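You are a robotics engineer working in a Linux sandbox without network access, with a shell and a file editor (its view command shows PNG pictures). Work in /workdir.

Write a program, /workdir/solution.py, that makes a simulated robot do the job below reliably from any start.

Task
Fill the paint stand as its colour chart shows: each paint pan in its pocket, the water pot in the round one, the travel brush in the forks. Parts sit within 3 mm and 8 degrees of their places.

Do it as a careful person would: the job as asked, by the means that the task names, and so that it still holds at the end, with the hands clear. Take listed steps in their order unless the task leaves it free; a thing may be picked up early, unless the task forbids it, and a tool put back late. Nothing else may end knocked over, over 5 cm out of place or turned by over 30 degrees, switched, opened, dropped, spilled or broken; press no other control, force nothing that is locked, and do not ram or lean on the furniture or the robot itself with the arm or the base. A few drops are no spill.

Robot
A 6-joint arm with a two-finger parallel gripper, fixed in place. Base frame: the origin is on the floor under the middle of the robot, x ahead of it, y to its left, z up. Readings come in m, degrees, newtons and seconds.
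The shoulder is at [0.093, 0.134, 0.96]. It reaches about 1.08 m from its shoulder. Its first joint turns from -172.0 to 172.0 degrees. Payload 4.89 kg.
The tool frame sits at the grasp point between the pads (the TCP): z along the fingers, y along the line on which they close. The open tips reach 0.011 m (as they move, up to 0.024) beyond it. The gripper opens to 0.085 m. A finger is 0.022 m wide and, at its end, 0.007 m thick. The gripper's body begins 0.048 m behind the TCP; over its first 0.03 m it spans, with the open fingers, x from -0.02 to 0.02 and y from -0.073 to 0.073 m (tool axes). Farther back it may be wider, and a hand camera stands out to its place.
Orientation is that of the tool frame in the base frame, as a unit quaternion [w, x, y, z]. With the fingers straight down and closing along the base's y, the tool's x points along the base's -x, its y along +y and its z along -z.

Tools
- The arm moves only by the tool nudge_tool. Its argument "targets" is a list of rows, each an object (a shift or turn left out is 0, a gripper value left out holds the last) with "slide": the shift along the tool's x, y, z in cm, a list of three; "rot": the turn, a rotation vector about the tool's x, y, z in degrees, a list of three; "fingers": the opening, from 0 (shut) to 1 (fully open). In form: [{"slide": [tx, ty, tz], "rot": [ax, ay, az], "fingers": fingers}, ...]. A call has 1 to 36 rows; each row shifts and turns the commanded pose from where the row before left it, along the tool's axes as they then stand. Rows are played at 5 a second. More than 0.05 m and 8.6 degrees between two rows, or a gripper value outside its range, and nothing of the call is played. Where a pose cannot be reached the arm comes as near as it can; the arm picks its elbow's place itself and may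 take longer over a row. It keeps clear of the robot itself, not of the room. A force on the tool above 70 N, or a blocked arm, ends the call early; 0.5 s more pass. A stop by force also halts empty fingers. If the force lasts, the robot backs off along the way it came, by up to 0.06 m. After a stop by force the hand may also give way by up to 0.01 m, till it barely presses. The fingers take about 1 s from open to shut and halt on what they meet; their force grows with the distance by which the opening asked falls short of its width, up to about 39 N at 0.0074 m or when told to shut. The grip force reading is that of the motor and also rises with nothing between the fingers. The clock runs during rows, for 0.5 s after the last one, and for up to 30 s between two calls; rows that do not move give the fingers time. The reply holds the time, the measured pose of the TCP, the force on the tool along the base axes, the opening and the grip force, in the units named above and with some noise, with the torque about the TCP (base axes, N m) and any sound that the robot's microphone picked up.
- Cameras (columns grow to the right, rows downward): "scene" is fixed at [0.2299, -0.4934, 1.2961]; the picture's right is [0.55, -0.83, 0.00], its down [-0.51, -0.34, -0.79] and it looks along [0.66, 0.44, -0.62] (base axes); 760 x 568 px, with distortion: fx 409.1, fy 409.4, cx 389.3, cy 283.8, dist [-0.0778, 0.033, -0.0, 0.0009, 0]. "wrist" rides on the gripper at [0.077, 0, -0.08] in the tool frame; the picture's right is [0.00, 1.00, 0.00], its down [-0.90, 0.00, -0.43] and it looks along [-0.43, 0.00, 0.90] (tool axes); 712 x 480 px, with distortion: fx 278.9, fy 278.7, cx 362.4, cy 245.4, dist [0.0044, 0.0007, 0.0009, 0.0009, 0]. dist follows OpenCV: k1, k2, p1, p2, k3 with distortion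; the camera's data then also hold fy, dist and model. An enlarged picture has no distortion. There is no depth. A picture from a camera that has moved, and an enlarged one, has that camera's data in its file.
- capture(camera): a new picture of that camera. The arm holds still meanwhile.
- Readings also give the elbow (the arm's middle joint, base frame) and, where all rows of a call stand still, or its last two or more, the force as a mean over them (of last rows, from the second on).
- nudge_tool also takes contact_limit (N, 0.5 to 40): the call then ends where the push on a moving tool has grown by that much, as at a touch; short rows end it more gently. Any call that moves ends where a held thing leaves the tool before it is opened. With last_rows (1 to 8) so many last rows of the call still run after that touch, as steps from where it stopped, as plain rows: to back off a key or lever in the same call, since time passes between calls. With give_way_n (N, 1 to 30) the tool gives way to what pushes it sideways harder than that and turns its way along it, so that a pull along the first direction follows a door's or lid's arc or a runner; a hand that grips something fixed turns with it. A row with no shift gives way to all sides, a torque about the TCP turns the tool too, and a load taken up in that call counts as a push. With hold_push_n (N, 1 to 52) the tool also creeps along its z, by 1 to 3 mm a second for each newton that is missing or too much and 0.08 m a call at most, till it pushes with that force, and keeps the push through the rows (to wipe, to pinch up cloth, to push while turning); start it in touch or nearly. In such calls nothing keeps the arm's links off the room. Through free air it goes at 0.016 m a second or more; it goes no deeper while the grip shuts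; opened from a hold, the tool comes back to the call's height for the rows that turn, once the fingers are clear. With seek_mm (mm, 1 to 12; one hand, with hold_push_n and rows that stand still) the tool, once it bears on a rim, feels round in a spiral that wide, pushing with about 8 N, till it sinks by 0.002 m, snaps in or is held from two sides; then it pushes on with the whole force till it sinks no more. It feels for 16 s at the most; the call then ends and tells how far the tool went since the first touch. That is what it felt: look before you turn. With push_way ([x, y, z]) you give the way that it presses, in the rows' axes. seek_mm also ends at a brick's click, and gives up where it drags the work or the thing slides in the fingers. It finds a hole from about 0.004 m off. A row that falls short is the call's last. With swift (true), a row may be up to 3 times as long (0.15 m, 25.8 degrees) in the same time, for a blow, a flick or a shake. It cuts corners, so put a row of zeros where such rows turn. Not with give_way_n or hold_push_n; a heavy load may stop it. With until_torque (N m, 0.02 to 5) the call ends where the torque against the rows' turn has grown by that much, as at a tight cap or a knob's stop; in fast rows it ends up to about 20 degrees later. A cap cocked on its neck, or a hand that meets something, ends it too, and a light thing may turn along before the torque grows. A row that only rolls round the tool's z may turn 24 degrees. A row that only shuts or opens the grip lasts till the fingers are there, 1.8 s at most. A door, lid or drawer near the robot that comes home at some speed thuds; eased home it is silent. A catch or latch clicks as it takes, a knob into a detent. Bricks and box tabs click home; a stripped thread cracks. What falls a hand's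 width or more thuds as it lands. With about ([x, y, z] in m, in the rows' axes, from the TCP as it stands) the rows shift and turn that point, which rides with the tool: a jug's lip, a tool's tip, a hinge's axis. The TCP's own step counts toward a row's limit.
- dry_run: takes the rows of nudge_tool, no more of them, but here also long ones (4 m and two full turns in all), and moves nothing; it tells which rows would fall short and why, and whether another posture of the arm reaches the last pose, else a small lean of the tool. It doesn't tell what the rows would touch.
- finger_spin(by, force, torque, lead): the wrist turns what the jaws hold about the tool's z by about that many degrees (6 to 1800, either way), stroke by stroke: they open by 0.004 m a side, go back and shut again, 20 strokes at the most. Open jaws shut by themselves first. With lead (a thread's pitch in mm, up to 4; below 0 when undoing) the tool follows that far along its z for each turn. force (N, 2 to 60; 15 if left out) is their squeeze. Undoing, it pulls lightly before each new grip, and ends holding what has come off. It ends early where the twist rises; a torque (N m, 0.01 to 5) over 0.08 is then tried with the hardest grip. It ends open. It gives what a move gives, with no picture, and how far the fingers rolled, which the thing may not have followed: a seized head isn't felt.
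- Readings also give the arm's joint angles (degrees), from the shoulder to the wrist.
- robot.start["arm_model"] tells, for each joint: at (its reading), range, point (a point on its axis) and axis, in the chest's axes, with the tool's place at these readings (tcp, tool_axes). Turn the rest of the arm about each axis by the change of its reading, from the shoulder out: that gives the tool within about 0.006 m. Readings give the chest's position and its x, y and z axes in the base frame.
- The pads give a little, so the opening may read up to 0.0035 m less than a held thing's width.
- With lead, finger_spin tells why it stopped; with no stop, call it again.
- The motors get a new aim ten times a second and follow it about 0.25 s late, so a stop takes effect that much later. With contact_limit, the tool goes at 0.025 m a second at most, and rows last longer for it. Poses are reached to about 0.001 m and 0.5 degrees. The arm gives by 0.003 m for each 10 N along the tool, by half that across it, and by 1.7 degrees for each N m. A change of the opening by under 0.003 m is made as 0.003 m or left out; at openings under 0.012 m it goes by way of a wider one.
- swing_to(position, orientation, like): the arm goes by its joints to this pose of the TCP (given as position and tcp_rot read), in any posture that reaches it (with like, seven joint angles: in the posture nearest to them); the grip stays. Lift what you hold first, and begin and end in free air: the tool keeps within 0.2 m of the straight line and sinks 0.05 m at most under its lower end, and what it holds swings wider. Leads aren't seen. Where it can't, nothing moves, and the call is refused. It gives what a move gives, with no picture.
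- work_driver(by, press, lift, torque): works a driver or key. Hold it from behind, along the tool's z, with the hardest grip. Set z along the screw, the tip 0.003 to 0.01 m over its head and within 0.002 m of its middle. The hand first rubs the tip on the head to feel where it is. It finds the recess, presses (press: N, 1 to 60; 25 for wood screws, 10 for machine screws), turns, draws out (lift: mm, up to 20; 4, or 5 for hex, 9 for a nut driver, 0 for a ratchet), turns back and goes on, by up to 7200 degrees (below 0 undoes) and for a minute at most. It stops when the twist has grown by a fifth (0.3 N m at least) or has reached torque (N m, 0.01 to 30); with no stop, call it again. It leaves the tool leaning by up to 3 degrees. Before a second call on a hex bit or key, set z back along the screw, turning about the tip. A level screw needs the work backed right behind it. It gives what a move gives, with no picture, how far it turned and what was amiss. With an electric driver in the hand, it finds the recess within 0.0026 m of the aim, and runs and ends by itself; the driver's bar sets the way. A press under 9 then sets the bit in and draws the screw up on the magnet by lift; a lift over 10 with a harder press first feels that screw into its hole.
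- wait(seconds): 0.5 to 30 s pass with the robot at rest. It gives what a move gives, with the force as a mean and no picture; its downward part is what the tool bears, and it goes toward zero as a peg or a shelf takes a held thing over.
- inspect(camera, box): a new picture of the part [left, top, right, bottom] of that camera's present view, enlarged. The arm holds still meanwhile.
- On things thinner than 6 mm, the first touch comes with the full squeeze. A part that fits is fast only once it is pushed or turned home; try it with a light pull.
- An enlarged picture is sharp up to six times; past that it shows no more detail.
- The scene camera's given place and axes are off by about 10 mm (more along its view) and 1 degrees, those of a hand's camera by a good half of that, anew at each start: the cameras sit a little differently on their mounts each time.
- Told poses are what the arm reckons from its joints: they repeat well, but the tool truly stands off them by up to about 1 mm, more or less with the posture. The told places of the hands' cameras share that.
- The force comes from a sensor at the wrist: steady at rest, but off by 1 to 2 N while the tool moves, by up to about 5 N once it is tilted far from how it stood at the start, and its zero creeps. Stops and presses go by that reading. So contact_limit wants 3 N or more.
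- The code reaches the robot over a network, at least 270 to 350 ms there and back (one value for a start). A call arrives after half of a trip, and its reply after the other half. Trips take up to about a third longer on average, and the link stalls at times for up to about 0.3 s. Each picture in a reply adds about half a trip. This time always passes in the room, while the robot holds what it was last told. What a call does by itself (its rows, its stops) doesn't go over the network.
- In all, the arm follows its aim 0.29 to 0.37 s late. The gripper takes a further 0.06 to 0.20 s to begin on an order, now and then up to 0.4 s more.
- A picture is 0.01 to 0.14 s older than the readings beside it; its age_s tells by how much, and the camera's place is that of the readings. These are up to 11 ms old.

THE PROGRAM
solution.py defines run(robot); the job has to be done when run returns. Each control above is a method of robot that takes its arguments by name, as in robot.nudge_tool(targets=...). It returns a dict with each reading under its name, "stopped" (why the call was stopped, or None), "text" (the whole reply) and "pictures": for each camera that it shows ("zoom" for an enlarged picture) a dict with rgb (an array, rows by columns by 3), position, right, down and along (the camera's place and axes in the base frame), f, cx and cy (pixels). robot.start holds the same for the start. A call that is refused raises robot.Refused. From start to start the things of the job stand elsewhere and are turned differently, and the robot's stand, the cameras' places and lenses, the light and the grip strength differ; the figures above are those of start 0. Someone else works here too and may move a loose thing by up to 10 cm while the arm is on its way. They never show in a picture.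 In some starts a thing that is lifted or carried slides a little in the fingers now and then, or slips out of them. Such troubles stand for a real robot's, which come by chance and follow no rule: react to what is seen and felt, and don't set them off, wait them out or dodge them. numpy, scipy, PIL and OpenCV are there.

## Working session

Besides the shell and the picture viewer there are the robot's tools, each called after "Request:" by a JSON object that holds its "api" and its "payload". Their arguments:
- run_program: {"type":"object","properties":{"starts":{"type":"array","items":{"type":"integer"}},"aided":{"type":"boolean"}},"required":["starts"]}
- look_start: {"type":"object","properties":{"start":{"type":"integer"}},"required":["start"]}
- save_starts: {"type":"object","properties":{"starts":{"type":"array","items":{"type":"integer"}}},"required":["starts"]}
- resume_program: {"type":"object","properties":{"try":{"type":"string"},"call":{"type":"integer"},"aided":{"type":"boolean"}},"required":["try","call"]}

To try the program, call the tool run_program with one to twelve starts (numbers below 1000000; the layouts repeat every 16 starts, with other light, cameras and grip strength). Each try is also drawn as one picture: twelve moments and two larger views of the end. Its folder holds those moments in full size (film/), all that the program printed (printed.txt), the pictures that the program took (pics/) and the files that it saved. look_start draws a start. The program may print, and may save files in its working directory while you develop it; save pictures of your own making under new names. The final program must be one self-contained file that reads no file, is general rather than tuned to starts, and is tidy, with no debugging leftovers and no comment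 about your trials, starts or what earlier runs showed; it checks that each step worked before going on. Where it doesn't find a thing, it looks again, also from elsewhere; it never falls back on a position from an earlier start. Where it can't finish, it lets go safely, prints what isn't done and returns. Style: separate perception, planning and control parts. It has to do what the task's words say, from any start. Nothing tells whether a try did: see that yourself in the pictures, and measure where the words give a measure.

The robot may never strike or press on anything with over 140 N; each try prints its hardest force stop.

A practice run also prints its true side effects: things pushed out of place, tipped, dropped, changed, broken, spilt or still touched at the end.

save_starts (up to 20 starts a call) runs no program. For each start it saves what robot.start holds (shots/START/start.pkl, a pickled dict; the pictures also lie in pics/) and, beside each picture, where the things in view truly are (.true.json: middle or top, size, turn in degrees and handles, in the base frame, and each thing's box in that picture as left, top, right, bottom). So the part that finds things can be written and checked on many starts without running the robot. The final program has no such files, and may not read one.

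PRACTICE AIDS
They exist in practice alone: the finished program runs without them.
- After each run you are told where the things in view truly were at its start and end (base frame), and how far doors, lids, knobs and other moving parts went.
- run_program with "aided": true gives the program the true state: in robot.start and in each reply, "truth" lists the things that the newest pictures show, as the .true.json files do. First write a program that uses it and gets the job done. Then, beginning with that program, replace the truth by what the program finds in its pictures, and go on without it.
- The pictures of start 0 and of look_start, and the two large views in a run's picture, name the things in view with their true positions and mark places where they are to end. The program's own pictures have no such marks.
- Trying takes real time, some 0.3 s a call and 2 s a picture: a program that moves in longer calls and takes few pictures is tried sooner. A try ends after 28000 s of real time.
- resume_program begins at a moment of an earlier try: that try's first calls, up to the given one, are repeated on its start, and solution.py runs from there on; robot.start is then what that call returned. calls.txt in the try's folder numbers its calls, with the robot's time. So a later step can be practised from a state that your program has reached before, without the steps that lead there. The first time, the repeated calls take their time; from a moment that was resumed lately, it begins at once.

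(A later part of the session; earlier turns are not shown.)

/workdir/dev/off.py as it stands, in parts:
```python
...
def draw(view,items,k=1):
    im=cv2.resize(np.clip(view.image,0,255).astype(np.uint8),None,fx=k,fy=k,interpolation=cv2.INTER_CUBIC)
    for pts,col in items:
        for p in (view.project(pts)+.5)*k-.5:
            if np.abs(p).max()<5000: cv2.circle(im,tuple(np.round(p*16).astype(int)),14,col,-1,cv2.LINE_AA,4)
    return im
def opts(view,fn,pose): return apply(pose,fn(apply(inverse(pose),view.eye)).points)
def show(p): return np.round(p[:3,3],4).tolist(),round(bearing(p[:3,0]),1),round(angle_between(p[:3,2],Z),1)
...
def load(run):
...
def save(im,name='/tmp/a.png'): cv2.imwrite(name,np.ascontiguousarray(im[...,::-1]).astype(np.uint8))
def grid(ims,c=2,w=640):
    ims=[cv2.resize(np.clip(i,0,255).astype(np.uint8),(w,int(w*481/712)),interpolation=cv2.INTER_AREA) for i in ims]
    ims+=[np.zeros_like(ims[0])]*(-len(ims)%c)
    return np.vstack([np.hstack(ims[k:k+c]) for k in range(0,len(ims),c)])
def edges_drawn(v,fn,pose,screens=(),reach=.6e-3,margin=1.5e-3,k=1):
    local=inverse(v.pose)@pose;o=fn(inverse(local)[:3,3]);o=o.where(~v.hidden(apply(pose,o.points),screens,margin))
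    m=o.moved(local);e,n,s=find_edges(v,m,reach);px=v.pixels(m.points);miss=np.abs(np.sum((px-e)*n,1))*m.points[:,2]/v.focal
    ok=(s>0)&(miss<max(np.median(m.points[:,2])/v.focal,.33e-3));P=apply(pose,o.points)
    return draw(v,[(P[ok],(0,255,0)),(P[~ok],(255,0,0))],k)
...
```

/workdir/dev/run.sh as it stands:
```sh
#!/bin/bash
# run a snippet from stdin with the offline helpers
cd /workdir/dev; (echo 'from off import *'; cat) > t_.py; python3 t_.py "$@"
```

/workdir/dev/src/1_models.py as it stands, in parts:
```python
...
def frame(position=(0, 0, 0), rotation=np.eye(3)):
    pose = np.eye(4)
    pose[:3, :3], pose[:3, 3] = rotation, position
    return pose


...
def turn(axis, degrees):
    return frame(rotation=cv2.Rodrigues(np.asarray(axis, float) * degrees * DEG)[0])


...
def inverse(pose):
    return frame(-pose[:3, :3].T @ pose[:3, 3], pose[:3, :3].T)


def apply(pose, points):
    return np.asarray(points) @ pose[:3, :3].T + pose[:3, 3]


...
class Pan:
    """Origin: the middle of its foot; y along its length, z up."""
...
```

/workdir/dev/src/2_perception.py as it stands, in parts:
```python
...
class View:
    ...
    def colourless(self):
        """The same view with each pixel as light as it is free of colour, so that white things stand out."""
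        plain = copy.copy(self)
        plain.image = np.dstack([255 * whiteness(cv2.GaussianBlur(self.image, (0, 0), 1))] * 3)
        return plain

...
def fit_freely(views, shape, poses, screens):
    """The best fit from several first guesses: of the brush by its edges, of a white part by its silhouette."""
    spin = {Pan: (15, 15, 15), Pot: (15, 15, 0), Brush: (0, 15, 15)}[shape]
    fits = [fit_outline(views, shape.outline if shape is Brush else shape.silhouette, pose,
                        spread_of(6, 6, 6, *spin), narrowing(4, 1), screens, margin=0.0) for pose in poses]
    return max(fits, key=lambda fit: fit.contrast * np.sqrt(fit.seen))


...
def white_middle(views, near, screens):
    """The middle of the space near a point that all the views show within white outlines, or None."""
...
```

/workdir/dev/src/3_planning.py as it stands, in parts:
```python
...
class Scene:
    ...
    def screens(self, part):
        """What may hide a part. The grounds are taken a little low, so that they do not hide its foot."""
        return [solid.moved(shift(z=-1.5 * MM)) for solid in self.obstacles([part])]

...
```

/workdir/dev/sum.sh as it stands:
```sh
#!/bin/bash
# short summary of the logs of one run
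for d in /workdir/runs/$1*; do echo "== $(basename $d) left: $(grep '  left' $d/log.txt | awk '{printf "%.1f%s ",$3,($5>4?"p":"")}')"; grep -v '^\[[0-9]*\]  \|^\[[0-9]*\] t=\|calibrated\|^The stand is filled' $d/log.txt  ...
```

Request:
{"api": "run_program", "payload": {"starts": [33,34,36,44], "aided": true}}

```text
start 33: the program ran to its end; ended at 2844 s after 1011 calls; force stops 0; side effects: none; picture: runs/015_start33/film.png
truly, at the start (base frame, m): paint stand middle [0.771, -0.113, 0.813], turned -90.0 degrees; yellow paint pan middle [0.82, 0.197, 0.772], turned -82.0 degrees; orange paint pan middle [0.768, -0.399, 0.772], turned -10.0 degrees; red paint pan middle [0.727, 0.138, 0.772], turned 174.0 degrees; pink paint pan middle [0.714, -0.293, 0.772], turned -100.0 degrees; purple paint pan middle [0.82, 0.145, 0.772], turned -105.0 degrees; blue paint pan middle [0.765, 0.183, 0.772], turned 105.0 degrees; teal paint pan middle [0.774, -0.291, 0.772], turned -75.0 degrees; green paint pan middle [0.818, 0.091, 0.772], turned -65.0 degrees; brown paint pan middle [0.77, -0.347, 0.772], turned -95.0 degrees; black paint pan middle [0.774, 0.105, 0.772], turned -7.0 degrees; water pot middle [0.712, -0.389, 0.782], turned -90.0 degrees; travel brush middle [0.828, -0.346, 0.782], turned -90.0 degrees
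truly, at the end (base frame, m): paint stand middle [0.771, -0.112, 0.813], turned -90.0 degrees; yellow paint pan middle [0.747, -0.086, 0.779], turned 90.0 degrees; orange paint pan middle [0.739, -0.024, 0.77], turned 90.0 degrees; red paint pan middle [0.791, -0.056, 0.77], turned -90.0 degrees; pink paint pan middle [0.739, -0.055, 0.77], turned -90.0 degrees; purple paint pan middle [0.791, -0.086, 0.77], turned -90.0 degrees; blue paint pan middle [0.742, 0.086, 0.772], turned 90.0 degrees; teal paint pan middle [0.791, -0.117, 0.77], turned -90.0 degrees; green paint pan middle [0.738, -0.116, 0.77], turned 90.0 degrees; brown paint pan middle [0.79, -0.149, 0.77], turned -90.0 degrees; black paint pan middle [0.739, -0.148, 0.77], turned -91.0 degrees; water pot middle [0.78, -0.196, 0.78], turned -81.0 degrees; travel brush middle [0.702, -0.118, 0.785], turned -90.0 degrees; pan board middle [0.77, 0.145, 0.758], turned -90.0 degrees; brush board middle [0.77, -0.345, 0.768], turned -90.0 degrees; front bumper middle [0.993, -0.073, 0.751], turned -12.0 degrees
seated 10 real s 2522 pics 319

start 34: the program ran to its end; ended at 1217 s after 428 calls; force stops 0; side effects: none; picture: runs/015_start34/film.png
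truly, at the start (base frame, m): paint stand middle [0.849, -0.035, 0.813], turned 13.0 degrees; yellow paint pan middle [0.87, 0.297, 0.772], turned -82.0 degrees; orange paint pan middle [0.846, -0.299, 0.772], turned 13.0 degrees; red paint pan middle [0.82, 0.207, 0.772], turned 164.0 degrees; pink paint pan middle [0.739, -0.228, 0.772], turned -85.0 degrees; purple paint pan middle [0.87, 0.245, 0.772], turned -105.0 degrees; blue paint pan middle [0.774, 0.295, 0.772], turned -20.0 degrees; teal paint pan middle [0.807, -0.219, 0.772], turned -139.0 degrees; green paint pan middle [0.778, 0.218, 0.772], turned 94.0 degrees; brown paint pan middle [0.807, -0.266, 0.772], turned -80.0 degrees; black paint pan middle [0.822, 0.267, 0.772], turned -135.0 degrees; water pot middle [0.762, -0.322, 0.782], turned -75.0 degrees; travel brush middle [0.863, -0.25, 0.782], turned -75.0 degrees
truly, at the end (base frame, m): paint stand middle [0.849, -0.035, 0.813], turned 13.0 degrees; yellow paint pan middle [0.759, -0.036, 0.77], turned -167.0 degrees; orange paint pan middle [0.771, -0.086, 0.77], turned 13.0 degrees; red paint pan middle [0.79, -0.029, 0.77], turned -167.0 degrees; pink paint pan middle [0.802, -0.08, 0.77], turned 14.0 degrees; purple paint pan middle [0.819, -0.022, 0.77], turned -167.0 degrees; blue paint pan middle [0.831, -0.072, 0.77], turned 13.0 degrees; teal paint pan middle [0.85, -0.014, 0.77], turned -167.0 degrees; green paint pan middle [0.861, -0.065, 0.77], turned -167.0 degrees; brown paint pan middle [0.88, -0.008, 0.77], turned 13.0 degrees; black paint pan middle [0.892, -0.058, 0.77], turned -167.0 degrees; water pot middle [0.928, -0.007, 0.78], turned 65.0 degrees; travel brush middle [0.87, -0.101, 0.785], turned 13.0 degrees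; brush board middle [0.806, -0.264, 0.768], turned -75.0 degrees; wood chip middle [1.028, -0.027, 0.751], turned -102.0 degrees; front bumper middle [1.043, 0.027, 0.751], turned -12.0 degrees
seated 12 real s 1239 pics 137

start 36: the program ran to its end; ended at 2684 s after 895 calls; force stops 0; side effects: none; picture: runs/015_start36/film.png
truly, at the start (base frame, m): paint stand middle [0.92, -0.057, 0.813], turned 80.0 degrees; yellow paint pan middle [0.919, 0.231, 0.772], turned -85.0 degrees; orange paint pan middle [0.86, -0.341, 0.772], turned -97.0 degrees; red paint pan middle [0.87, 0.2, 0.772], turned -42.0 degrees; pink paint pan middle [0.808, -0.244, 0.772], turned -109.0 degrees; purple paint pan middle [0.92, 0.195, 0.772], turned -105.0 degrees; blue paint pan middle [0.856, 0.25, 0.772], turned 142.0 degrees; teal paint pan middle [0.868, -0.252, 0.772], turned -84.0 degrees; green paint pan middle [0.895, 0.138, 0.772], turned -73.0 degrees; brown paint pan middle [0.855, -0.307, 0.772], turned -104.0 degrees; black paint pan middle [0.826, 0.193, 0.772], turned -90.0 degrees; water pot middle [0.791, -0.339, 0.782], turned -99.0 degrees; travel brush middle [0.913, -0.315, 0.782], turned -99.0 degrees
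truly, at the end (base frame, m): paint stand middle [0.921, -0.061, 0.813], turned 94.0 degrees; yellow paint pan middle [0.908, -0.151, 0.77], turned -86.0 degrees; orange paint pan middle [0.96, -0.147, 0.77], turned -86.0 degrees; red paint pan middle [0.906, -0.119, 0.77], turned 94.0 degrees; pink paint pan middle [0.958, -0.115, 0.77], turned -86.0 degrees; purple paint pan middle [0.904, -0.089, 0.77], turned -84.0 degrees; blue paint pan middle [0.956, -0.086, 0.77], turned 94.0 degrees; teal paint pan middle [0.901, -0.058, 0.77], turned -86.0 degrees; green paint pan middle [0.953, -0.055, 0.77], turned -86.0 degrees; brown paint pan middle [0.899, -0.027, 0.77], turned -86.0 degrees; black paint pan middle [0.951, -0.023, 0.77], turned 94.0 degrees; water pot middle [1.037, -0.551, 0.768], turned 133.0 degrees; travel brush middle [0.99, -0.051, 0.785], turned 94.0 degrees; pan board middle [0.87, 0.195, 0.758], turned -90.0 degrees; front bumper middle [1.093, -0.023, 0.751], turned -12.0 degrees; wood chip middle [1.078, -0.076, 0.751], turned -102.0 degrees
seated 11 real s 2354 pics 326

start 44: the program ran to its end; ended at 1806 s after 626 calls; force stops 0; side effects: none; picture: runs/015_start44/film.png
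truly, at the start (base frame, m): paint stand middle [0.907, -0.102, 0.813], turned 65.0 degrees; yellow paint pan middle [0.92, 0.197, 0.772], turned -82.0 degrees; orange paint pan middle [0.868, -0.399, 0.772], turned -10.0 degrees; red paint pan middle [0.821, 0.117, 0.772], turned 129.0 degrees; pink paint pan middle [0.814, -0.293, 0.772], turned -100.0 degrees; purple paint pan middle [0.92, 0.145, 0.772], turned -105.0 degrees; blue paint pan middle [0.824, 0.195, 0.772], turned -20.0 degrees; teal paint pan middle [0.874, -0.291, 0.772], turned -75.0 degrees; green paint pan middle [0.918, 0.091, 0.772], turned -65.0 degrees; brown paint pan middle [0.87, -0.347, 0.772], turned -95.0 degrees; black paint pan middle [0.87, 0.153, 0.772], turned 153.0 degrees; water pot middle [0.812, -0.389, 0.782], turned -90.0 degrees; travel brush middle [0.928, -0.346, 0.782], turned -90.0 degrees
truly, at the end (base frame, m): 
seated 11 real s 1703 pics 239
```

```bash
cd /workdir; dev/sum.sh 015_start33 170 | grep -v "track " | head -120
```

```text
== 015_start33 left: -0.0 -0.0 -0.2 -0.4 0.3 -0.1 -0.1 1.2 -0.2 -0.5 
[24] ! TEST DROP pan 1 of the back row at [0.7451, -0.0246, 0.8357]
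Setback with pan 1 of the back row: it slipped out of the fingers.
[38] ! v14 examined pan 1 of the back row [736.0, 32.0, 768.0] -> ([736.8, 33.4, 759.1], -164, 88) [('yellow', [0.737, 0.033, 0.759], -19.0, 89)]
[49] ! set down [742.0, 89.6, 810.5] yaw -76.7 tilt 90.1 lean 0
[58] ! v19 examined pan 1 of the back row [739.0, 87.0, 768.0] -> ([735.6, 87.5, 775.5], 10, 88) [('yellow', [0.736, 0.088, 0.775], 10.0, 89)]
   [65] nudge_tool ['stopped in row 20: the held thing left the tool; the commanded pose is now the measured one'] width 0.0231
Setback with pan 1 of the back row: it slipped out of the fingers.
[82] ! v27 examined pan 1 of the back row [1019.0, 35.0, 768.0] -> False []
[88] ! v30 examined pan 1 of the back row [975.0, -74.0, 768.0] -> False []
[94] ! v33 examined pan 1 of the back row [992.0, -29.0, 768.0] -> False []
[102] ! v37 examined pan 1 of the back row [749.0, 92.0, 768.0] -> ([747.4, 92.9, 772.2], -6, 179) [('yellow', [0.747, 0.093, 0.772], -6.0, 180)]
[113] ! set down [702.2, 72.9, 804.6] yaw -125.6 tilt 109.5 lean 56
[122] ! v42 examined pan 1 of the back row [719.0, 93.0, 768.0] -> ([716.1, 92.1, 775.7], 50, 88) [('yellow', [0.716, 0.092, 0.775], 54.0, 89)]
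[133] ! set down [705.9, -205.5, 795.5] yaw 24.3 tilt 0.2 lean 56
   [140] nudge_tool ['stopped in row 11: the held thing left the tool; the commanded pose is now the measured one'] width 0.0123
Setback with pan 1 of the back row: it slipped out of the fingers.
[152] ! v49 examined pan 1 of the back row [754.0, -88.0, 768.0] -> False [('yellow', [0.748, -0.086, 0.779], 90.0, 89)]
[162] ! v54 examined pan 1 of the back row [1017.0, 34.0, 768.0] -> False []
[168] ! v57 examined pan 1 of the back row [992.0, -29.0, 768.0] -> False []
[178] ! v62 examined pan 1 of the back row [552.0, -283.0, 768.0] -> False []
[186] ! v66 examined pan 1 of the back row [972.0, 283.0, 768.0] -> False []
[194] ! v70 examined pan 1 of the back row [1035.0, -186.0, 768.0] -> False [('knock-', [1.044, -0.183, 0.751], 6.0, 0)]
[200] ! v73 examined pan 1 of the back row [1086.0, -194.0, 768.0] -> False []
[206] ! v76 examined pan 1 of the back row [988.0, -370.0, 768.0] -> False []
[216] ! v81 examined pan 1 of the back row [979.0, 250.0, 768.0] -> False []
[224] ! v85 examined pan 1 of the back row [557.0, -461.0, 768.0] -> False []
[232] ! v89 examined pan 1 of the back row [1039.0, -448.0, 768.0] -> False []
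[232] ! v89 examined pan 1 of the back row [1086.0, -422.0, 768.0] -> False []
[238] ! v92 examined pan 1 of the back row [1012.0, -413.0, 768.0] -> False []
Setback with pan 1 of the back row: it is not found anywhere.
Setback with pan 3 of the front row: the arm was stopped on its way.
[355] ! set down [741.5, 89.9, 800.9] yaw 89.5 tilt 0.6 lean 1
Setback with pan 3 of the front row: the arm was stopped on its way.
[369] ! set down [741.0, 89.4, 800.4] yaw 89.7 tilt 0.5 lean 1
Setback with pan 3 of the front row: the arm was stopped on its way.
[383] ! set down [742.0, 89.8, 801.6] yaw 89.5 tilt 0.2 lean 0
Setback with pan 3 of the front row: the arm was stopped on its way.
[397] ! set down [741.4, 90.4, 799.2] yaw 90.0 tilt 0.2 lean 0
Setback with pan 3 of the front row: the arm was stopped on its way.
[411] ! set down [742.6, 90.2, 801.2] yaw 89.5 tilt 0.5 lean 0
Setback with pan 3 of the front row: the arm was stopped on its way.
[425] ! set down [741.5, 89.4, 801.2] yaw 89.7 tilt 0.4 lean 0
Setback with pan 3 of the front row: the arm was stopped on its way.
[439] ! set down [741.0, 89.3, 800.8] yaw 90.0 tilt 0.4 lean 0
Setback with pan 4 of the front row: the fingers did not close on it.
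[454] ! v143 examined pan 4 of the front row [818.0, 91.0, 772.0] -> ([818.2, 90.6, 772.1], 115, 0) [('green ', [0.818, 0.091, 0.772], -65.0, 0)]
[460] ! TEST DROP pan 4 of the front row at [0.7592, -0.0078, 0.8486]
Setback with pan 4 of the front row: it slipped out of the fingers.
[474] ! v149 examined pan 4 of the front row [754.0, -88.0, 768.0] -> False [('yellow', [0.747, -0.086, 0.779], 90.0, 89)]
[484] ! v154 examined pan 4 of the front row [1009.0, 32.0, 768.0] -> False []
[490] ! v157 examined pan 4 of the front row [973.0, -74.0, 768.0] -> False []
[502] ! v163 examined pan 4 of the front row [792.0, 84.0, 768.0] -> ([792.0, 84.8, 775.8], 105, 89) [('green ', [0.792, 0.085, 0.775], -59.0, 89)]
[513] ! set down [825.3, 90.3, 810.5] yaw 115.4 tilt 88.8 lean 0
[522] ! v168 examined pan 4 of the front row [831.0, 84.0, 768.0] -> ([828.9, 84.1, 775.6], 76, 90) [('green ', [0.828, 0.085, 0.775], -60.0, 89)]
[534] ! set down [806.6, 100.4, 793.1] yaw 150.8 tilt 17.4 lean 56
[543] ! v173 examined pan 4 of the front row [826.0, 89.0, 772.0] -> ([825.8, 88.3, 772.1], 151, 0) [('green ', [0.826, 0.09, 0.772], -29.0, 0)]
[600] ! TEST DROP the travel brush at [0.7707, -0.2503, 0.8463]
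Setback with the travel brush: it slipped out of the fingers.
[626] ! v202 examined the travel brush [828.0, -344.0, 782.0] -> ([828.1, -344.6, 782.1], -90, 0) [('travel', [0.828, -0.344, 0.782], -90.0, 9)]
[654] ! v212 examined pan 1 of the back row [755.0, -89.0, 768.0] -> False [('yellow', [0.747, -0.086, 0.779], 91.0, 89)]
[664] ! v217 examined pan 1 of the back row [1009.0, 31.0, 768.0] -> False []
[670] ! v220 examined pan 1 of the back row [991.0, -28.0, 768.0] -> False []
[682] ! v226 examined pan 1 of the back row [973.0, 275.0, 768.0] -> False []
[690] ! v230 examined pan 1 of the back row [1038.0, -189.0, 768.0] -> False [('knock-', [1.044, -0.183, 0.751], 6.0, 0)]
[696] ! v233 examined pan 1 of the back row [1084.0, -193.0, 768.0] -> False []
[702] ! v236 examined pan 1 of the back row [988.0, -370.0, 768.0] -> False []
[712] ! v241 examined pan 1 of the back row [979.0, 250.0, 768.0] -> False []
[720] ! v245 examined pan 1 of the back row [555.0, -460.0, 768.0] -> False []
Setback with pan 1 of the back row: it is not found anywhere.
Setback with pan 3 of the front row: the arm was stopped on its way.
   [734] nudge_tool ['stopped in row 10: the held thing left the tool; the commanded pose is now the measured one'] width 0.012
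While letting go: it slipped out of the fingers.
[744] ! v252 examined pan 3 of the front row [749.0, 86.0, 772.0] -> ([748.9, 86.0, 772.1], 90, 0) [('blue p', [0.749, 0.087, 0.772], 90.0, 0)]
Setback with pan 3 of the front row: the arm was stopped on its way.
[759] ! set down [741.5, 88.8, 801.6] yaw 89.3 tilt 0.2 lean 0
Setback with pan 3 of the front row: the arm was stopped on its way.
[773] ! set down [741.6, 89.4, 799.0] yaw 89.8 tilt 0.2 lean 0
Setback with pan 3 of the front row: the arm was stopped on its way.
[787] ! set down [743.2, 89.9, 801.5] yaw 90.3 tilt 0.5 lean 1
Setback with pan 3 of the front row: the arm was stopped on its way.
[801] ! set down [741.2, 89.6, 800.7] yaw 89.8 tilt 0.3 lean 0
Setback with pan 3 of the front row: the arm was stopped on its way.
[815] ! set down [742.0, 90.1, 801.0] yaw 89.9 tilt 0.6 lean 1
Setback with pan 3 of the front row: the arm was stopped on its way.
[829] ! set down [742.0, 90.1, 798.7] yaw 89.8 tilt 0.3 lean 0
[840] ! v269 examined pan 1 of the back row [755.0, -88.0, 768.0] -> False [('yellow', [0.747, -0.086, 0.779], 91.0, 89)]
[850] ! v274 examined pan 1 of the back row [1009.0, 31.0, 768.0] -> False []
[856] ! v277 examined pan 1 of the back row [976.0, -74.0, 768.0] -> False []
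[868] ! v283 examined pan 1 of the back row [974.0, 278.0, 768.0] -> False []
[876] ! v287 examined pan 1 of the back row [1037.0, -188.0, 768.0] -> False [('knock-', [1.044, -0.183, 0.751], 6.0, 0)]
[882] ! v290 examined pan 1 of the back row [988.0, -370.0, 768.0] -> False []
[888] ! v293 examined pan 1 of the back row [1083.0, -191.0, 768.0] -> False []
[898] ! v298 examined pan 1 of the back row [979.0, 250.0, 768.0] -> False []
[902] ! v300 examined pan 1 of the back row [1086.0, -422.0, 768.0] -> False []
[908] ! v303 examined pan 1 of the back row [1044.0, -417.0, 768.0] -> False []
[908] ! v303 examined pan 1 of the back row [1082.0, -475.0, 768.0] -> False []
Setback with pan 1 of the back row: it is not found anywhere.
Setback with pan 3 of the front row: the arm was stopped on its way.
[924] ! set down [742.0, 87.1, 799.1] yaw 89.7 tilt 0.5 lean 0
Setback with pan 3 of the front row: the arm was stopped on its way.
[938] ! set down [742.9, 86.8, 800.9] yaw 89.4 tilt 0.3 lean 0
Setback with pan 3 of the front row: the arm was stopped on its way.
[952] ! set down [741.9, 86.1, 801.3] yaw 89.3 tilt 0.0 lean 0
Setback with pan 3 of the front row: the arm was stopped on its way.
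[966] ! set down [742.8, 86.6, 800.5] yaw 89.3 tilt 0.3 lean 0
Setback with pan 3 of the front row: the arm was stopped on its way.
[980] ! set down [741.2, 86.9, 801.0] yaw 89.4 tilt 0.3 lean 0
Setback with pan 3 of the front row: the arm was stopped on its way.
[994] ! set down [742.3, 87.3, 800.6] yaw 89.4 tilt 0.3 lean 0
Setback with pan 3 of the front row: the arm was stopped on its way.
[1008] ! set down [742.6, 86.2, 801.0] yaw 89.9 tilt 0.3 lean 0
Not in place: pan 1 of the back row, pan 3 of the front row.
```

View /workdir/runs/015_start33/film.png

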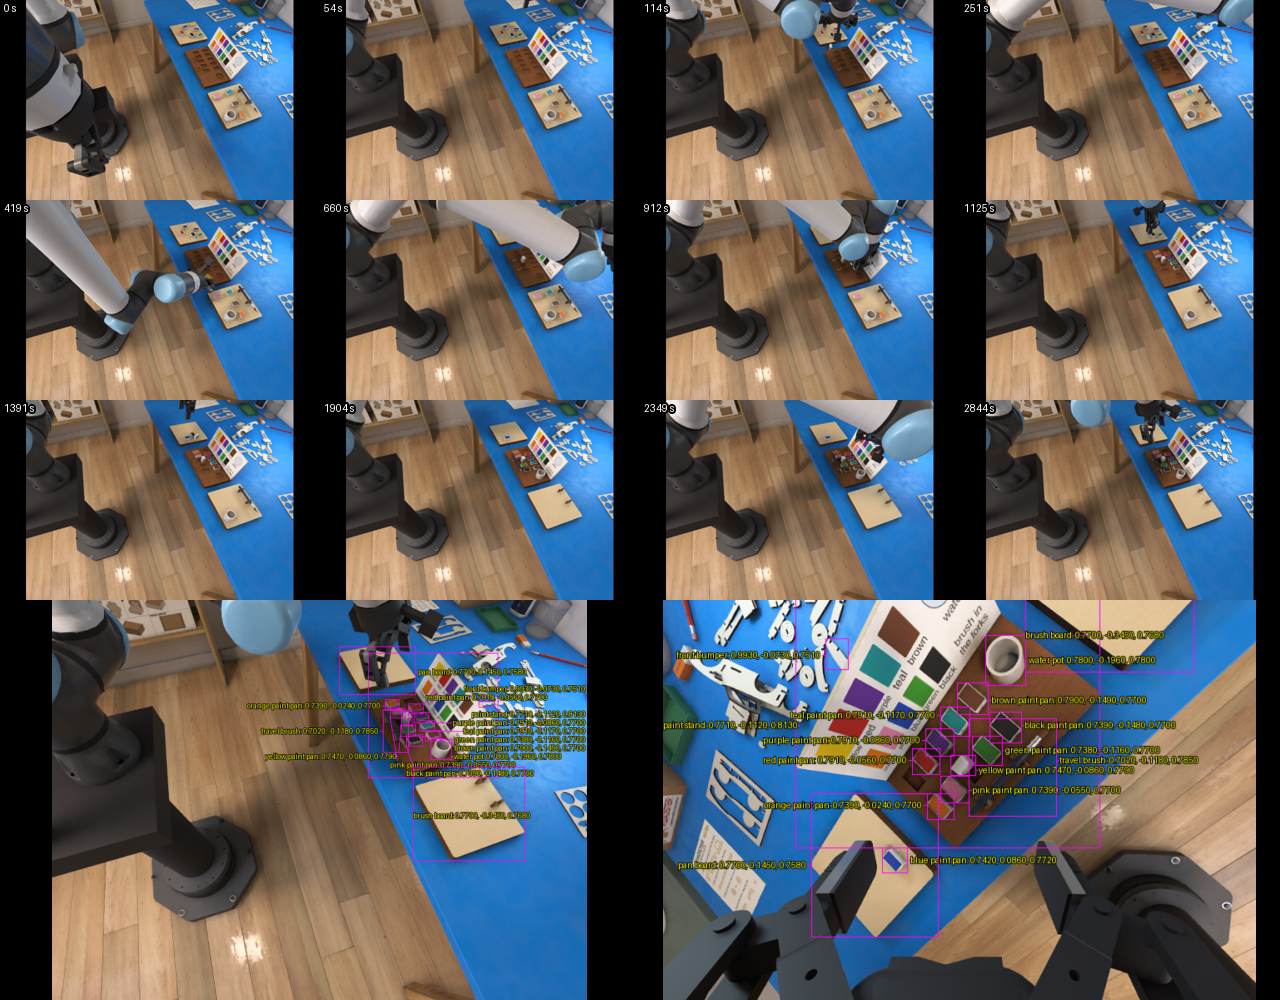

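```bash
cd /workdir; for s in 36 44; do dev/sum.sh 015_start$s 170 | grep -v "track \|False \[\]$" | head -70; done
```

```text
== 015_start36 left: -0.1 -0.3 -0.4 0.5 -0.4 -0.6 0.3 0.1 -0.1 -0.7 0.5 
[36] ! slid from [932.5, -60.8, 769.3] yaw 79.7 tilt 0.2 goal [932.5, -60.8, 769.3] yaw 94.7 tilt 0.2 got [934.3, -60.8, 769.6] yaw 94.3 tilt 0.2
[42] ! TEST DROP pan 1 of the back row at [0.9252, 0.1444, 0.8383]
Setback with pan 1 of the back row: it slipped out of the fingers.
[58] ! v20 examined pan 1 of the back row [934.0, 233.0, 768.0] -> ([928.7, 229.9, 772.4], -88, 174) [('yellow', [0.93, 0.231, 0.772], 93.0, 180)]
[69] ! set down [905.8, 259.4, 801.6] yaw -27.5 tilt 93.5 lean 56
[78] ! v25 examined pan 1 of the back row [933.0, 247.0, 768.0] -> False [('yellow', [0.929, 0.248, 0.775], -28.0, 89)]
Setback with pan 1 of the back row: it is not found anywhere.
[129] ! TEST DROP pan 2 of the back row at [0.923, -0.0088, 0.8367]
Setback with pan 2 of the back row: it slipped out of the fingers.
[144] ! v53 examined pan 2 of the back row [944.0, 79.0, 756.0] -> ([943.6, 79.0, 758.6], -9, 1) [('red pa', [0.944, 0.079, 0.756], 171.0, 0)]
Setback with pan 3 of the back row: the fingers met something on the way down.
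[174] ! v63 examined pan 3 of the back row [902.0, 169.0, 772.0] -> ([901.0, 167.4, 774.7], -141, 92) [('purple', [0.902, 0.17, 0.772], -101.0, 0)]
[185] ! set down [882.9, 178.5, 792.6] yaw 48.4 tilt 20.4 lean 56
[194] ! v68 examined pan 3 of the back row [933.0, 251.0, 768.0] -> ([928.1, 247.4, 775.9], 15, 90) [('yellow', [0.929, 0.248, 0.775], -28.0, 89)]
[206] ! set down [905.3, 258.7, 794.8] yaw 152.1 tilt 34.0 lean 56
[215] ! v73 examined pan 3 of the back row [900.0, 190.0, 768.0] -> ([896.3, 193.5, 775.3], 38, 89) [('purple', [0.897, 0.195, 0.775], -133.0, 89)]
[226] ! set down [850.2, 187.9, 792.3] yaw -162.7 tilt 1.0 lean 56
[232] ! TEST DROP pan 3 of the back row at [0.9346, -0.0363, 0.8382]
Setback with pan 3 of the back row: it slipped out of the fingers.
[247] ! v80 examined pan 3 of the back row [913.0, 21.0, 768.0] -> ([910.6, 22.6, 777.1], -164, 84) [('purple', [0.912, 0.024, 0.776], 22.0, 85)]
[260] ! v85 examined pan 3 of the back row [914.0, 22.0, 768.0] -> ([910.9, 22.5, 777.4], -160, 84) [('purple', [0.912, 0.024, 0.776], 22.0, 85)]
[271] ! set down [844.3, 141.6, 812.1] yaw -130.2 tilt 90.2 lean 8
[280] ! v90 examined pan 3 of the back row [849.0, 135.0, 768.0] -> ([847.5, 135.2, 776.1], -156, 89) [('purple', [0.848, 0.136, 0.775], -43.0, 89)]
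   [289] nudge_tool ['stopped in row 5: the held thing left the tool; the commanded pose is now the measured one'] width 0.023
Setback with pan 3 of the back row: it slipped out of the fingers.
[403] ! set down [862.4, -251.6, 801.3] yaw 65.7 tilt 0.0 lean 0
Setback with pan 4 of the back row: it cannot reach its place as it is held.
[420] ! set down [861.9, -251.3, 799.7] yaw -56.2 tilt 0.3 lean 1
[442] ! TEST DROP the water pot at [0.8953, -0.1, 0.9291]
Setback with the water pot: it slipped out of the fingers.
[457] ! v139 examined the water pot [851.0, 132.0, 768.0] -> False [('purple', [0.852, 0.131, 0.772], 157.0, 180)]
[509] ! v165 examined the water pot [1030.0, -553.0, 768.0] -> False [('water ', [1.037, -0.551, 0.768], 133.0, 90)]
Setback with the water pot: it is not found anywhere.
[526] ! TEST DROP the travel brush at [0.9748, -0.1795, 0.8468]
Setback with the travel brush: it slipped out of the fingers.
[554] ! v183 examined the travel brush [945.0, -202.0, 754.0] -> ([945.6, -203.2, 754.4], -167, 0) [('travel', [0.946, -0.202, 0.755], -167.0, 76)]
[566] ! set down [863.3, -251.7, 805.5] yaw -136.8 tilt 0.1 lean 0
[643] ! v215 examined pan 3 of the back row [1032.0, -555.0, 768.0] -> False [('water ', [1.037, -0.551, 0.768], 133.0, 90)]
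[651] ! v219 examined pan 3 of the back row [853.0, 129.0, 768.0] -> ([851.2, 129.6, 772.6], -24, 177) [('purple', [0.852, 0.131, 0.772], 157.0, 180)]
[663] ! set down [851.0, 143.9, 806.3] yaw -114.3 tilt 97.0 lean 56
[672] ! v224 examined pan 3 of the back row [880.0, 131.0, 768.0] -> False [('purple', [0.875, 0.134, 0.781], 66.0, 89)]
[706] ! v241 examined pan 3 of the back row [1031.0, -553.0, 768.0] -> False [('water ', [1.037, -0.551, 0.768], 133.0, 90)]
Setback with pan 3 of the back row: it is not found anywhere.
[719] ! v247 examined the water pot [1041.0, -555.0, 768.0] -> False [('water ', [1.037, -0.551, 0.768], 133.0, 90)]
[777] ! v276 examined the water pot [881.0, 132.0, 768.0] -> False [('purple', [0.875, 0.134, 0.781], 66.0, 89)]
Setback with the water pot: it is not found anywhere.
[792] ! v283 examined pan 3 of the back row [874.0, 140.0, 768.0] -> ([874.6, 133.3, 781.8], 66, 88) [('purple', [0.875, 0.134, 0.781], 66.0, 89)]
[804] ! set down [877.2, 144.5, 793.9] yaw 66.4 tilt 16.2 lean 56
[813] ! v288 examined pan 3 of the back row [898.0, 135.0, 772.0] -> ([897.1, 135.0, 773.5], 67, 5) [('purple', [0.898, 0.136, 0.772], 66.0, 0)]
[864] ! v310 examined the water pot [1031.0, -555.0, 768.0] -> False [('water ', [1.037, -0.551, 0.768], 133.0, 90)]
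Setback with the water pot: it is not found anywhere.
Not in place: the water pot.
== 015_start44 left: 0.2 0.1 0.6 0.1 0.3 0.6 0.4 -0.1 0.0 3.0 -4.3p -0.5 
[36] ! slid from [919.7, -110.0, 768.8] yaw 64.6 tilt 0.2 goal [919.7, -110.0, 768.8] yaw 54.6 tilt 0.2 got [920.0, -110.2, 768.7] yaw 55.3 tilt 0.1
[42] ! TEST DROP pan 3 of the back row at [0.9172, -0.0047, 0.92]
Setback with pan 3 of the back row: it slipped out of the fingers.
[70] ! v26 examined pan 3 of the back row [1141.0, -18.0, 768.0] -> False [('hub di', [1.136, -0.017, 0.751], -25.0, 0)]
[86] ! v34 examined pan 3 of the back row [1110.0, 183.0, 768.0] -> ([1116.2, 185.5, 756.2], -22, 179) []
Setback with pan 3 of the back row: there is no room or reach to take it.
[95] ! v38 examined pan 3 of the back row [1109.0, 186.0, 768.0] -> ([1116.5, 185.7, 756.4], -22, 176) []
Setback with pan 3 of the back row: there is no room or reach to take it.
[104] ! v42 examined pan 3 of the back row [1109.0, 187.0, 768.0] -> ([1116.3, 185.4, 756.4], -22, 178) []
Setback with pan 3 of the back row: there is no room or reach to take it.
[113] ! v46 examined pan 3 of the back row [1110.0, 187.0, 768.0] -> ([1116.5, 185.6, 756.5], -23, 174) []
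Setback with pan 3 of the back row: there is no room or reach to take it.
[122] ! v50 examined pan 3 of the back row [1109.0, 187.0, 768.0] -> ([1116.5, 185.6, 756.3], -22, 176) []
Setback with pan 3 of the back row: there is no room or reach to take it.
[131] ! v54 examined pan 3 of the back row [1109.0, 186.0, 768.0] -> ([1116.5, 185.6, 756.4], -22, 176) []
Setback with pan 3 of the back row: there is no room or reach to take it.
[138] ! TEST DROP pan 1 of the back row at [0.9066, 0.0724, 0.9208]
Setback with pan 1 of the back row: it slipped out of the fingers.
[166] ! v67 examined pan 1 of the back row [1143.0, -18.0, 768.0] -> False [('hub di', [1.136, -0.017, 0.751], -25.0, 0)]
[182] ! v75 examined pan 1 of the back row [909.0, 123.0, 772.0] -> ([909.5, 123.3, 772.1], 102, 0) []
[221] ! TEST DROP pan 4 of the back row at [0.9124, -0.173, 0.8371]
Setback with pan 4 of the back row: it slipped out of the fingers.
[235] ! v91 examined pan 4 of the back row [902.0, -206.0, 776.0] -> ([901.5, -205.3, 775.9], 167, 0) []
[353] ! TEST DROP the water pot at [0.9073, -0.2009, 0.8437]
Setback with the water pot: it slipped out of the fingers.
[367] ! v132 examined the water pot [873.0, -286.0, 768.0] -> ([864.2, -291.7, 781.6], 0, 0) [('teal p', [0.874, -0.291, 0.772], -75.0, 0)]
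[392] ! TEST DROP the travel brush at [0.9927, -0.1783, 0.8473]
Setback with the travel brush: it slipped out of the fingers.
[407] ! v143 examined the travel brush [997.0, -175.0, 754.0] -> ([996.5, -175.4, 754.1], 74, 0) []
[418] ! set down [896.9, -318.9, 805.0] yaw -15.4 tilt 0.4 lean 0
[458] ! v161 examined pan 3 of the back row [1140.0, -18.0, 768.0] -> False [('hub di', [1.136, -0.017, 0.751], -25.0, 0)]
[474] ! v169 examined pan 3 of the back row [1109.0, 183.0, 768.0] -> ([1116.4, 185.6, 756.2], -22, 177) []
Setback with pan 3 of the back row: there is no room or reach to take it.
[483] ! v173 examined pan 3 of the back row [1109.0, 186.0, 768.0] -> ([1116.3, 185.5, 756.3], -22, 178) []
Setback with pan 3 of the back row: there is no room or reach to take it.
[492] ! v177 examined pan 3 of the back row [1109.0, 186.0, 768.0] -> ([1116.7, 185.6, 756.5], -22, 175) []
Setback with pan 3 of the back row: there is no room or reach to take it.
[501] ! v181 examined pan 3 of the back row [1109.0, 186.0, 768.0] -> ([1116.6, 185.5, 756.2], -22, 176) []
Setback with pan 3 of the back row: there is no room or reach to take it.
[510] ! v185 examined pan 3 of the back row [1109.0, 186.0, 768.0] -> ([1116.6, 185.7, 756.3], -23, 175) []
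Setback with pan 3 of the back row: there is no room or reach to take it.
[519] ! v189 examined pan 3 of the back row [1109.0, 187.0, 768.0] -> ([1116.5, 185.6, 756.0], -22, 178) []
Setback with pan 3 of the back row: there is no room or reach to take it.
[528] ! v193 examined pan 3 of the back row [1109.0, 187.0, 768.0] -> ([1116.4, 185.6, 756.5], -23, 175) []
Setback with pan 3 of the back row: there is no room or reach to take it.
[553] ! v205 examined pan 3 of the back row [1140.0, -18.0, 768.0] -> False [('hub di', [1.136, -0.017, 0.751], -25.0, 0)]
[569] ! v213 examined pan 3 of the back row [1109.0, 183.0, 768.0] -> ([1116.6, 185.6, 756.0], -22, 176) []
Setback with pan 3 of the back row: there is no room or reach to take it.
[578] ! v217 examined pan 3 of the back row [1109.0, 186.0, 768.0] -> ([1116.6, 185.7, 756.5], -23, 174) []
Setback with pan 3 of the back row: there is no room or reach to take it.
[587] ! v221 examined pan 3 of the back row [1109.0, 187.0, 768.0] -> ([1116.6, 185.5, 756.0], -22, 177) []
Setback with pan 3 of the back row: there is no room or reach to take it.
[596] ! v225 examined pan 3 of the back row [1109.0, 187.0, 768.0] -> ([1116.4, 185.5, 756.1], -22, 179) []
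Setback with pan 3 of the back row: there is no room or reach to take it.
[605] ! v229 examined pan 3 of the back row [1109.0, 186.0, 768.0] -> ([1116.2, 185.6, 756.3], -22, 178) []
Setback with pan 3 of the back row: there is no room or reach to take it.
[614] ! v233 examined pan 3 of the back row [1108.0, 187.0, 768.0] -> ([1116.5, 185.7, 756.1], -22, 179) []
Setback with pan 3 of the back row: there is no room or reach to take it.
[623] ! v237 examined pan 3 of the back row [1109.0, 187.0, 768.0] -> ([1116.5, 185.4, 756.0], -22, 177) []
Setback with pan 3 of the back row: there is no room or reach to take it.
Not in place: pan 3 of the back row.
```

```bash
cd /workdir/dev; ./run.sh <<'E'
L,view,scene=load('015_start33')
ims=[]
for i in (49,149):
  n=[n for n in L[i]['notes'] if n[0]=='examine'][0];sc=scene(i);part=sc.parts[n[1]];g=apply(n[2][0],Pan.SOLID.pose[:3,3])
  views=[view(j) for j in range(i-2,i+1)];plain=[v.colourless() for v in views]
  m=white_middle(plain,g,sc.screens(part));print(g,m)
  if m is not None:
    fit=fit_freely(plain,Pan,[frame(m) @ turn(Z, yaw) @ a @ inverse(Pan.SOLID.pose) for yaw in range(0,180,30) for a in Pan.ATTITUDES],sc.screens(part))
    print(show(fit.pose@Pan.SOLID.pose),fit.support,fit.seen)
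    ims+=[edges_drawn(v,Pan.silhouette,fit.pose,sc.screens(part),1e-3,0) for v in views]
  else: ims+=[v.image for v in views]
  if i==49: ims+=[p.image for p in plain]
save(grid(ims,3,420))
E
```

```text
[ 0.75440098 -0.08808169  0.76759072] [ 0.74690098 -0.09108169  0.78859072]
([0.7473, -0.0898, 0.7869], np.float64(-81.6), np.float64(87.8)) 0.6304347826086957 0.9583333333333334
[ 0.75390515 -0.08847428  0.76759072] [ 0.74790515 -0.09147428  0.78859072]
([0.7478, -0.0867, 0.7835], np.float64(83.4), np.float64(86.4)) 0.6736111111111112 1.0
```

View /tmp/a.png

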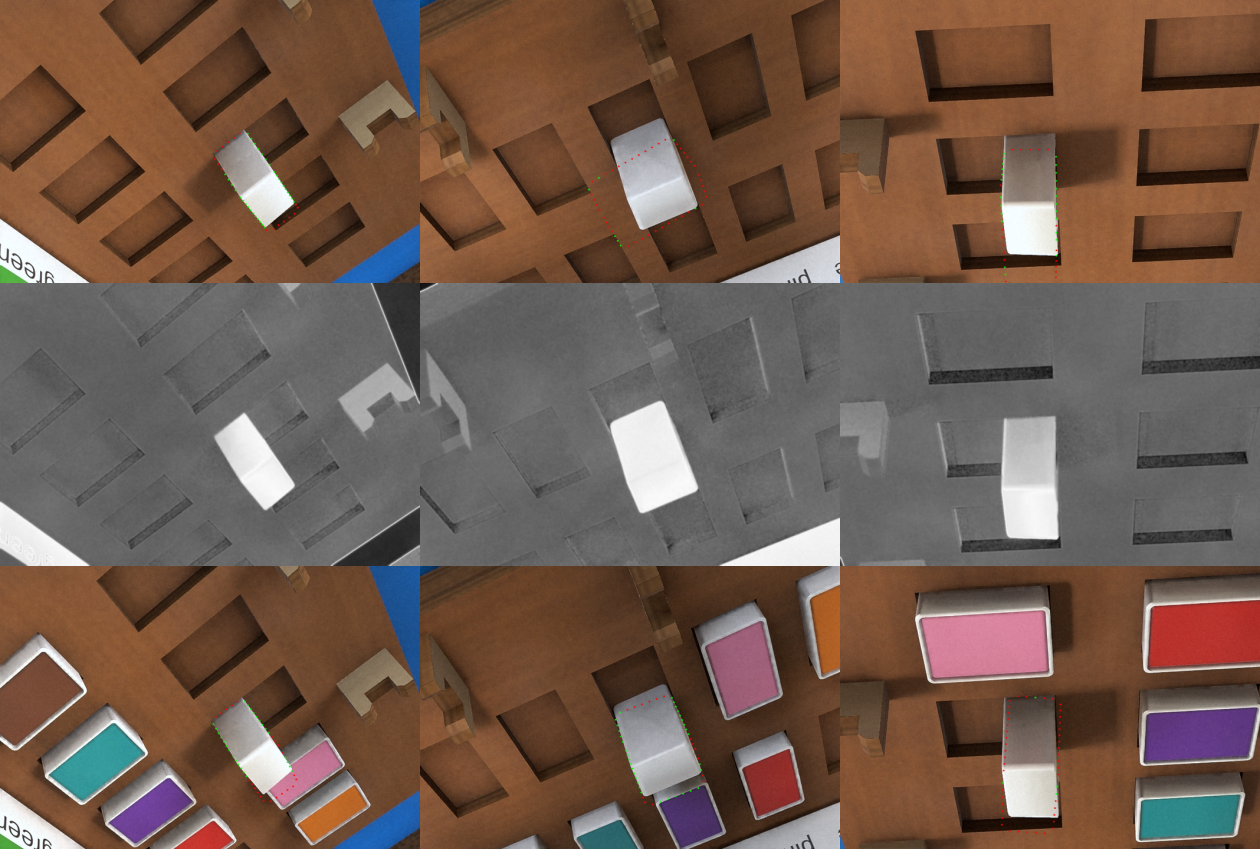

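```bash
cd /workdir/dev; ./run.sh <<'E'
ims=[]
for run,idx in (('015_start36',(25,63,165,224)),('015_start44',(34,132))):
 L,view,scene=load(run)
 for i in idx:
  n=[n for n in L[i]['notes'] if n[0]=='examine'][0];sc=scene(i);part=sc.parts[n[1]]
  views=[view(j) for j in range(i-2,i+1)]
  ims+=[v.image if n[4] is None else draw(v,[(opts(v,part.shape.silhouette,n[4]),(255,0,0))]) for v in views]
save(grid(ims,3,330))
E
grep -n -B8 -A3 "fingers met something" ../runs/015_start36/log.txt | cut -c1-200
```

```text
44-[152]   v55 track locate_stand True sup 1.00 seen 0.59 [-0.01, -0.07, -0.05] [0.11, -0.08, -0.03]
45-[154]   v56 in hand [-0.75, 0.41, 1.45] [0.2, -1.6, -0.3]
46-[155]   v57 track locate_stand True sup 0.99 seen 0.46 [0.06, -0.27, -0.24] [0.02, -0.05, 0.05]
47-[157]   left -0.06 - 0 [0.0, 0.2, 2.9] False
48-[160]   v58 track place True sup 0.98 seen 0.52 [0.04, -0.08, 0.16] [0.05, -0.01, -0.01]
49-[160]   v58 sits pan 2 of the back row [-0.4, -0.3, 0.0] 0.3 True sup 1.00 seen 1.00
50-[160] t=490.3 pan 3 of the back row [919.9, 193.9, 765.9] yaw 78.6 tilt 0.0 direct True hold 19/0.8 roll 0 open 29 cost 0.5
51-[163] t=500.0 pan 3 of the back row [921.0, 193.6, 765.9] yaw 78.6 tilt 0.0 direct True hold 19/0.8 roll 0 open 29 cost 0.2
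52:Setback with pan 3 of the back row: the fingers met something on the way down.
53-[174] ! v63 examined pan 3 of the back row [902.0, 169.0, 772.0] -> ([901.0, 167.4, 774.7], -141, 92) [('purple', [0.902, 0.17, 0.772], -101.0, 0)]
54-[174] t=529.8 pan 3 of the back row [899.8, 161.0, 774.9] yaw -140.7 tilt 92.3 direct False hold 30/9.9 roll 0 open 40 cost 0.1
55-[177] t=538.0 pan 3 of the back row [899.8, 161.0, 774.9] yaw -140.7 tilt 92.3 direct False hold 30/9.9 roll 0 open 40 cost 0.0
```

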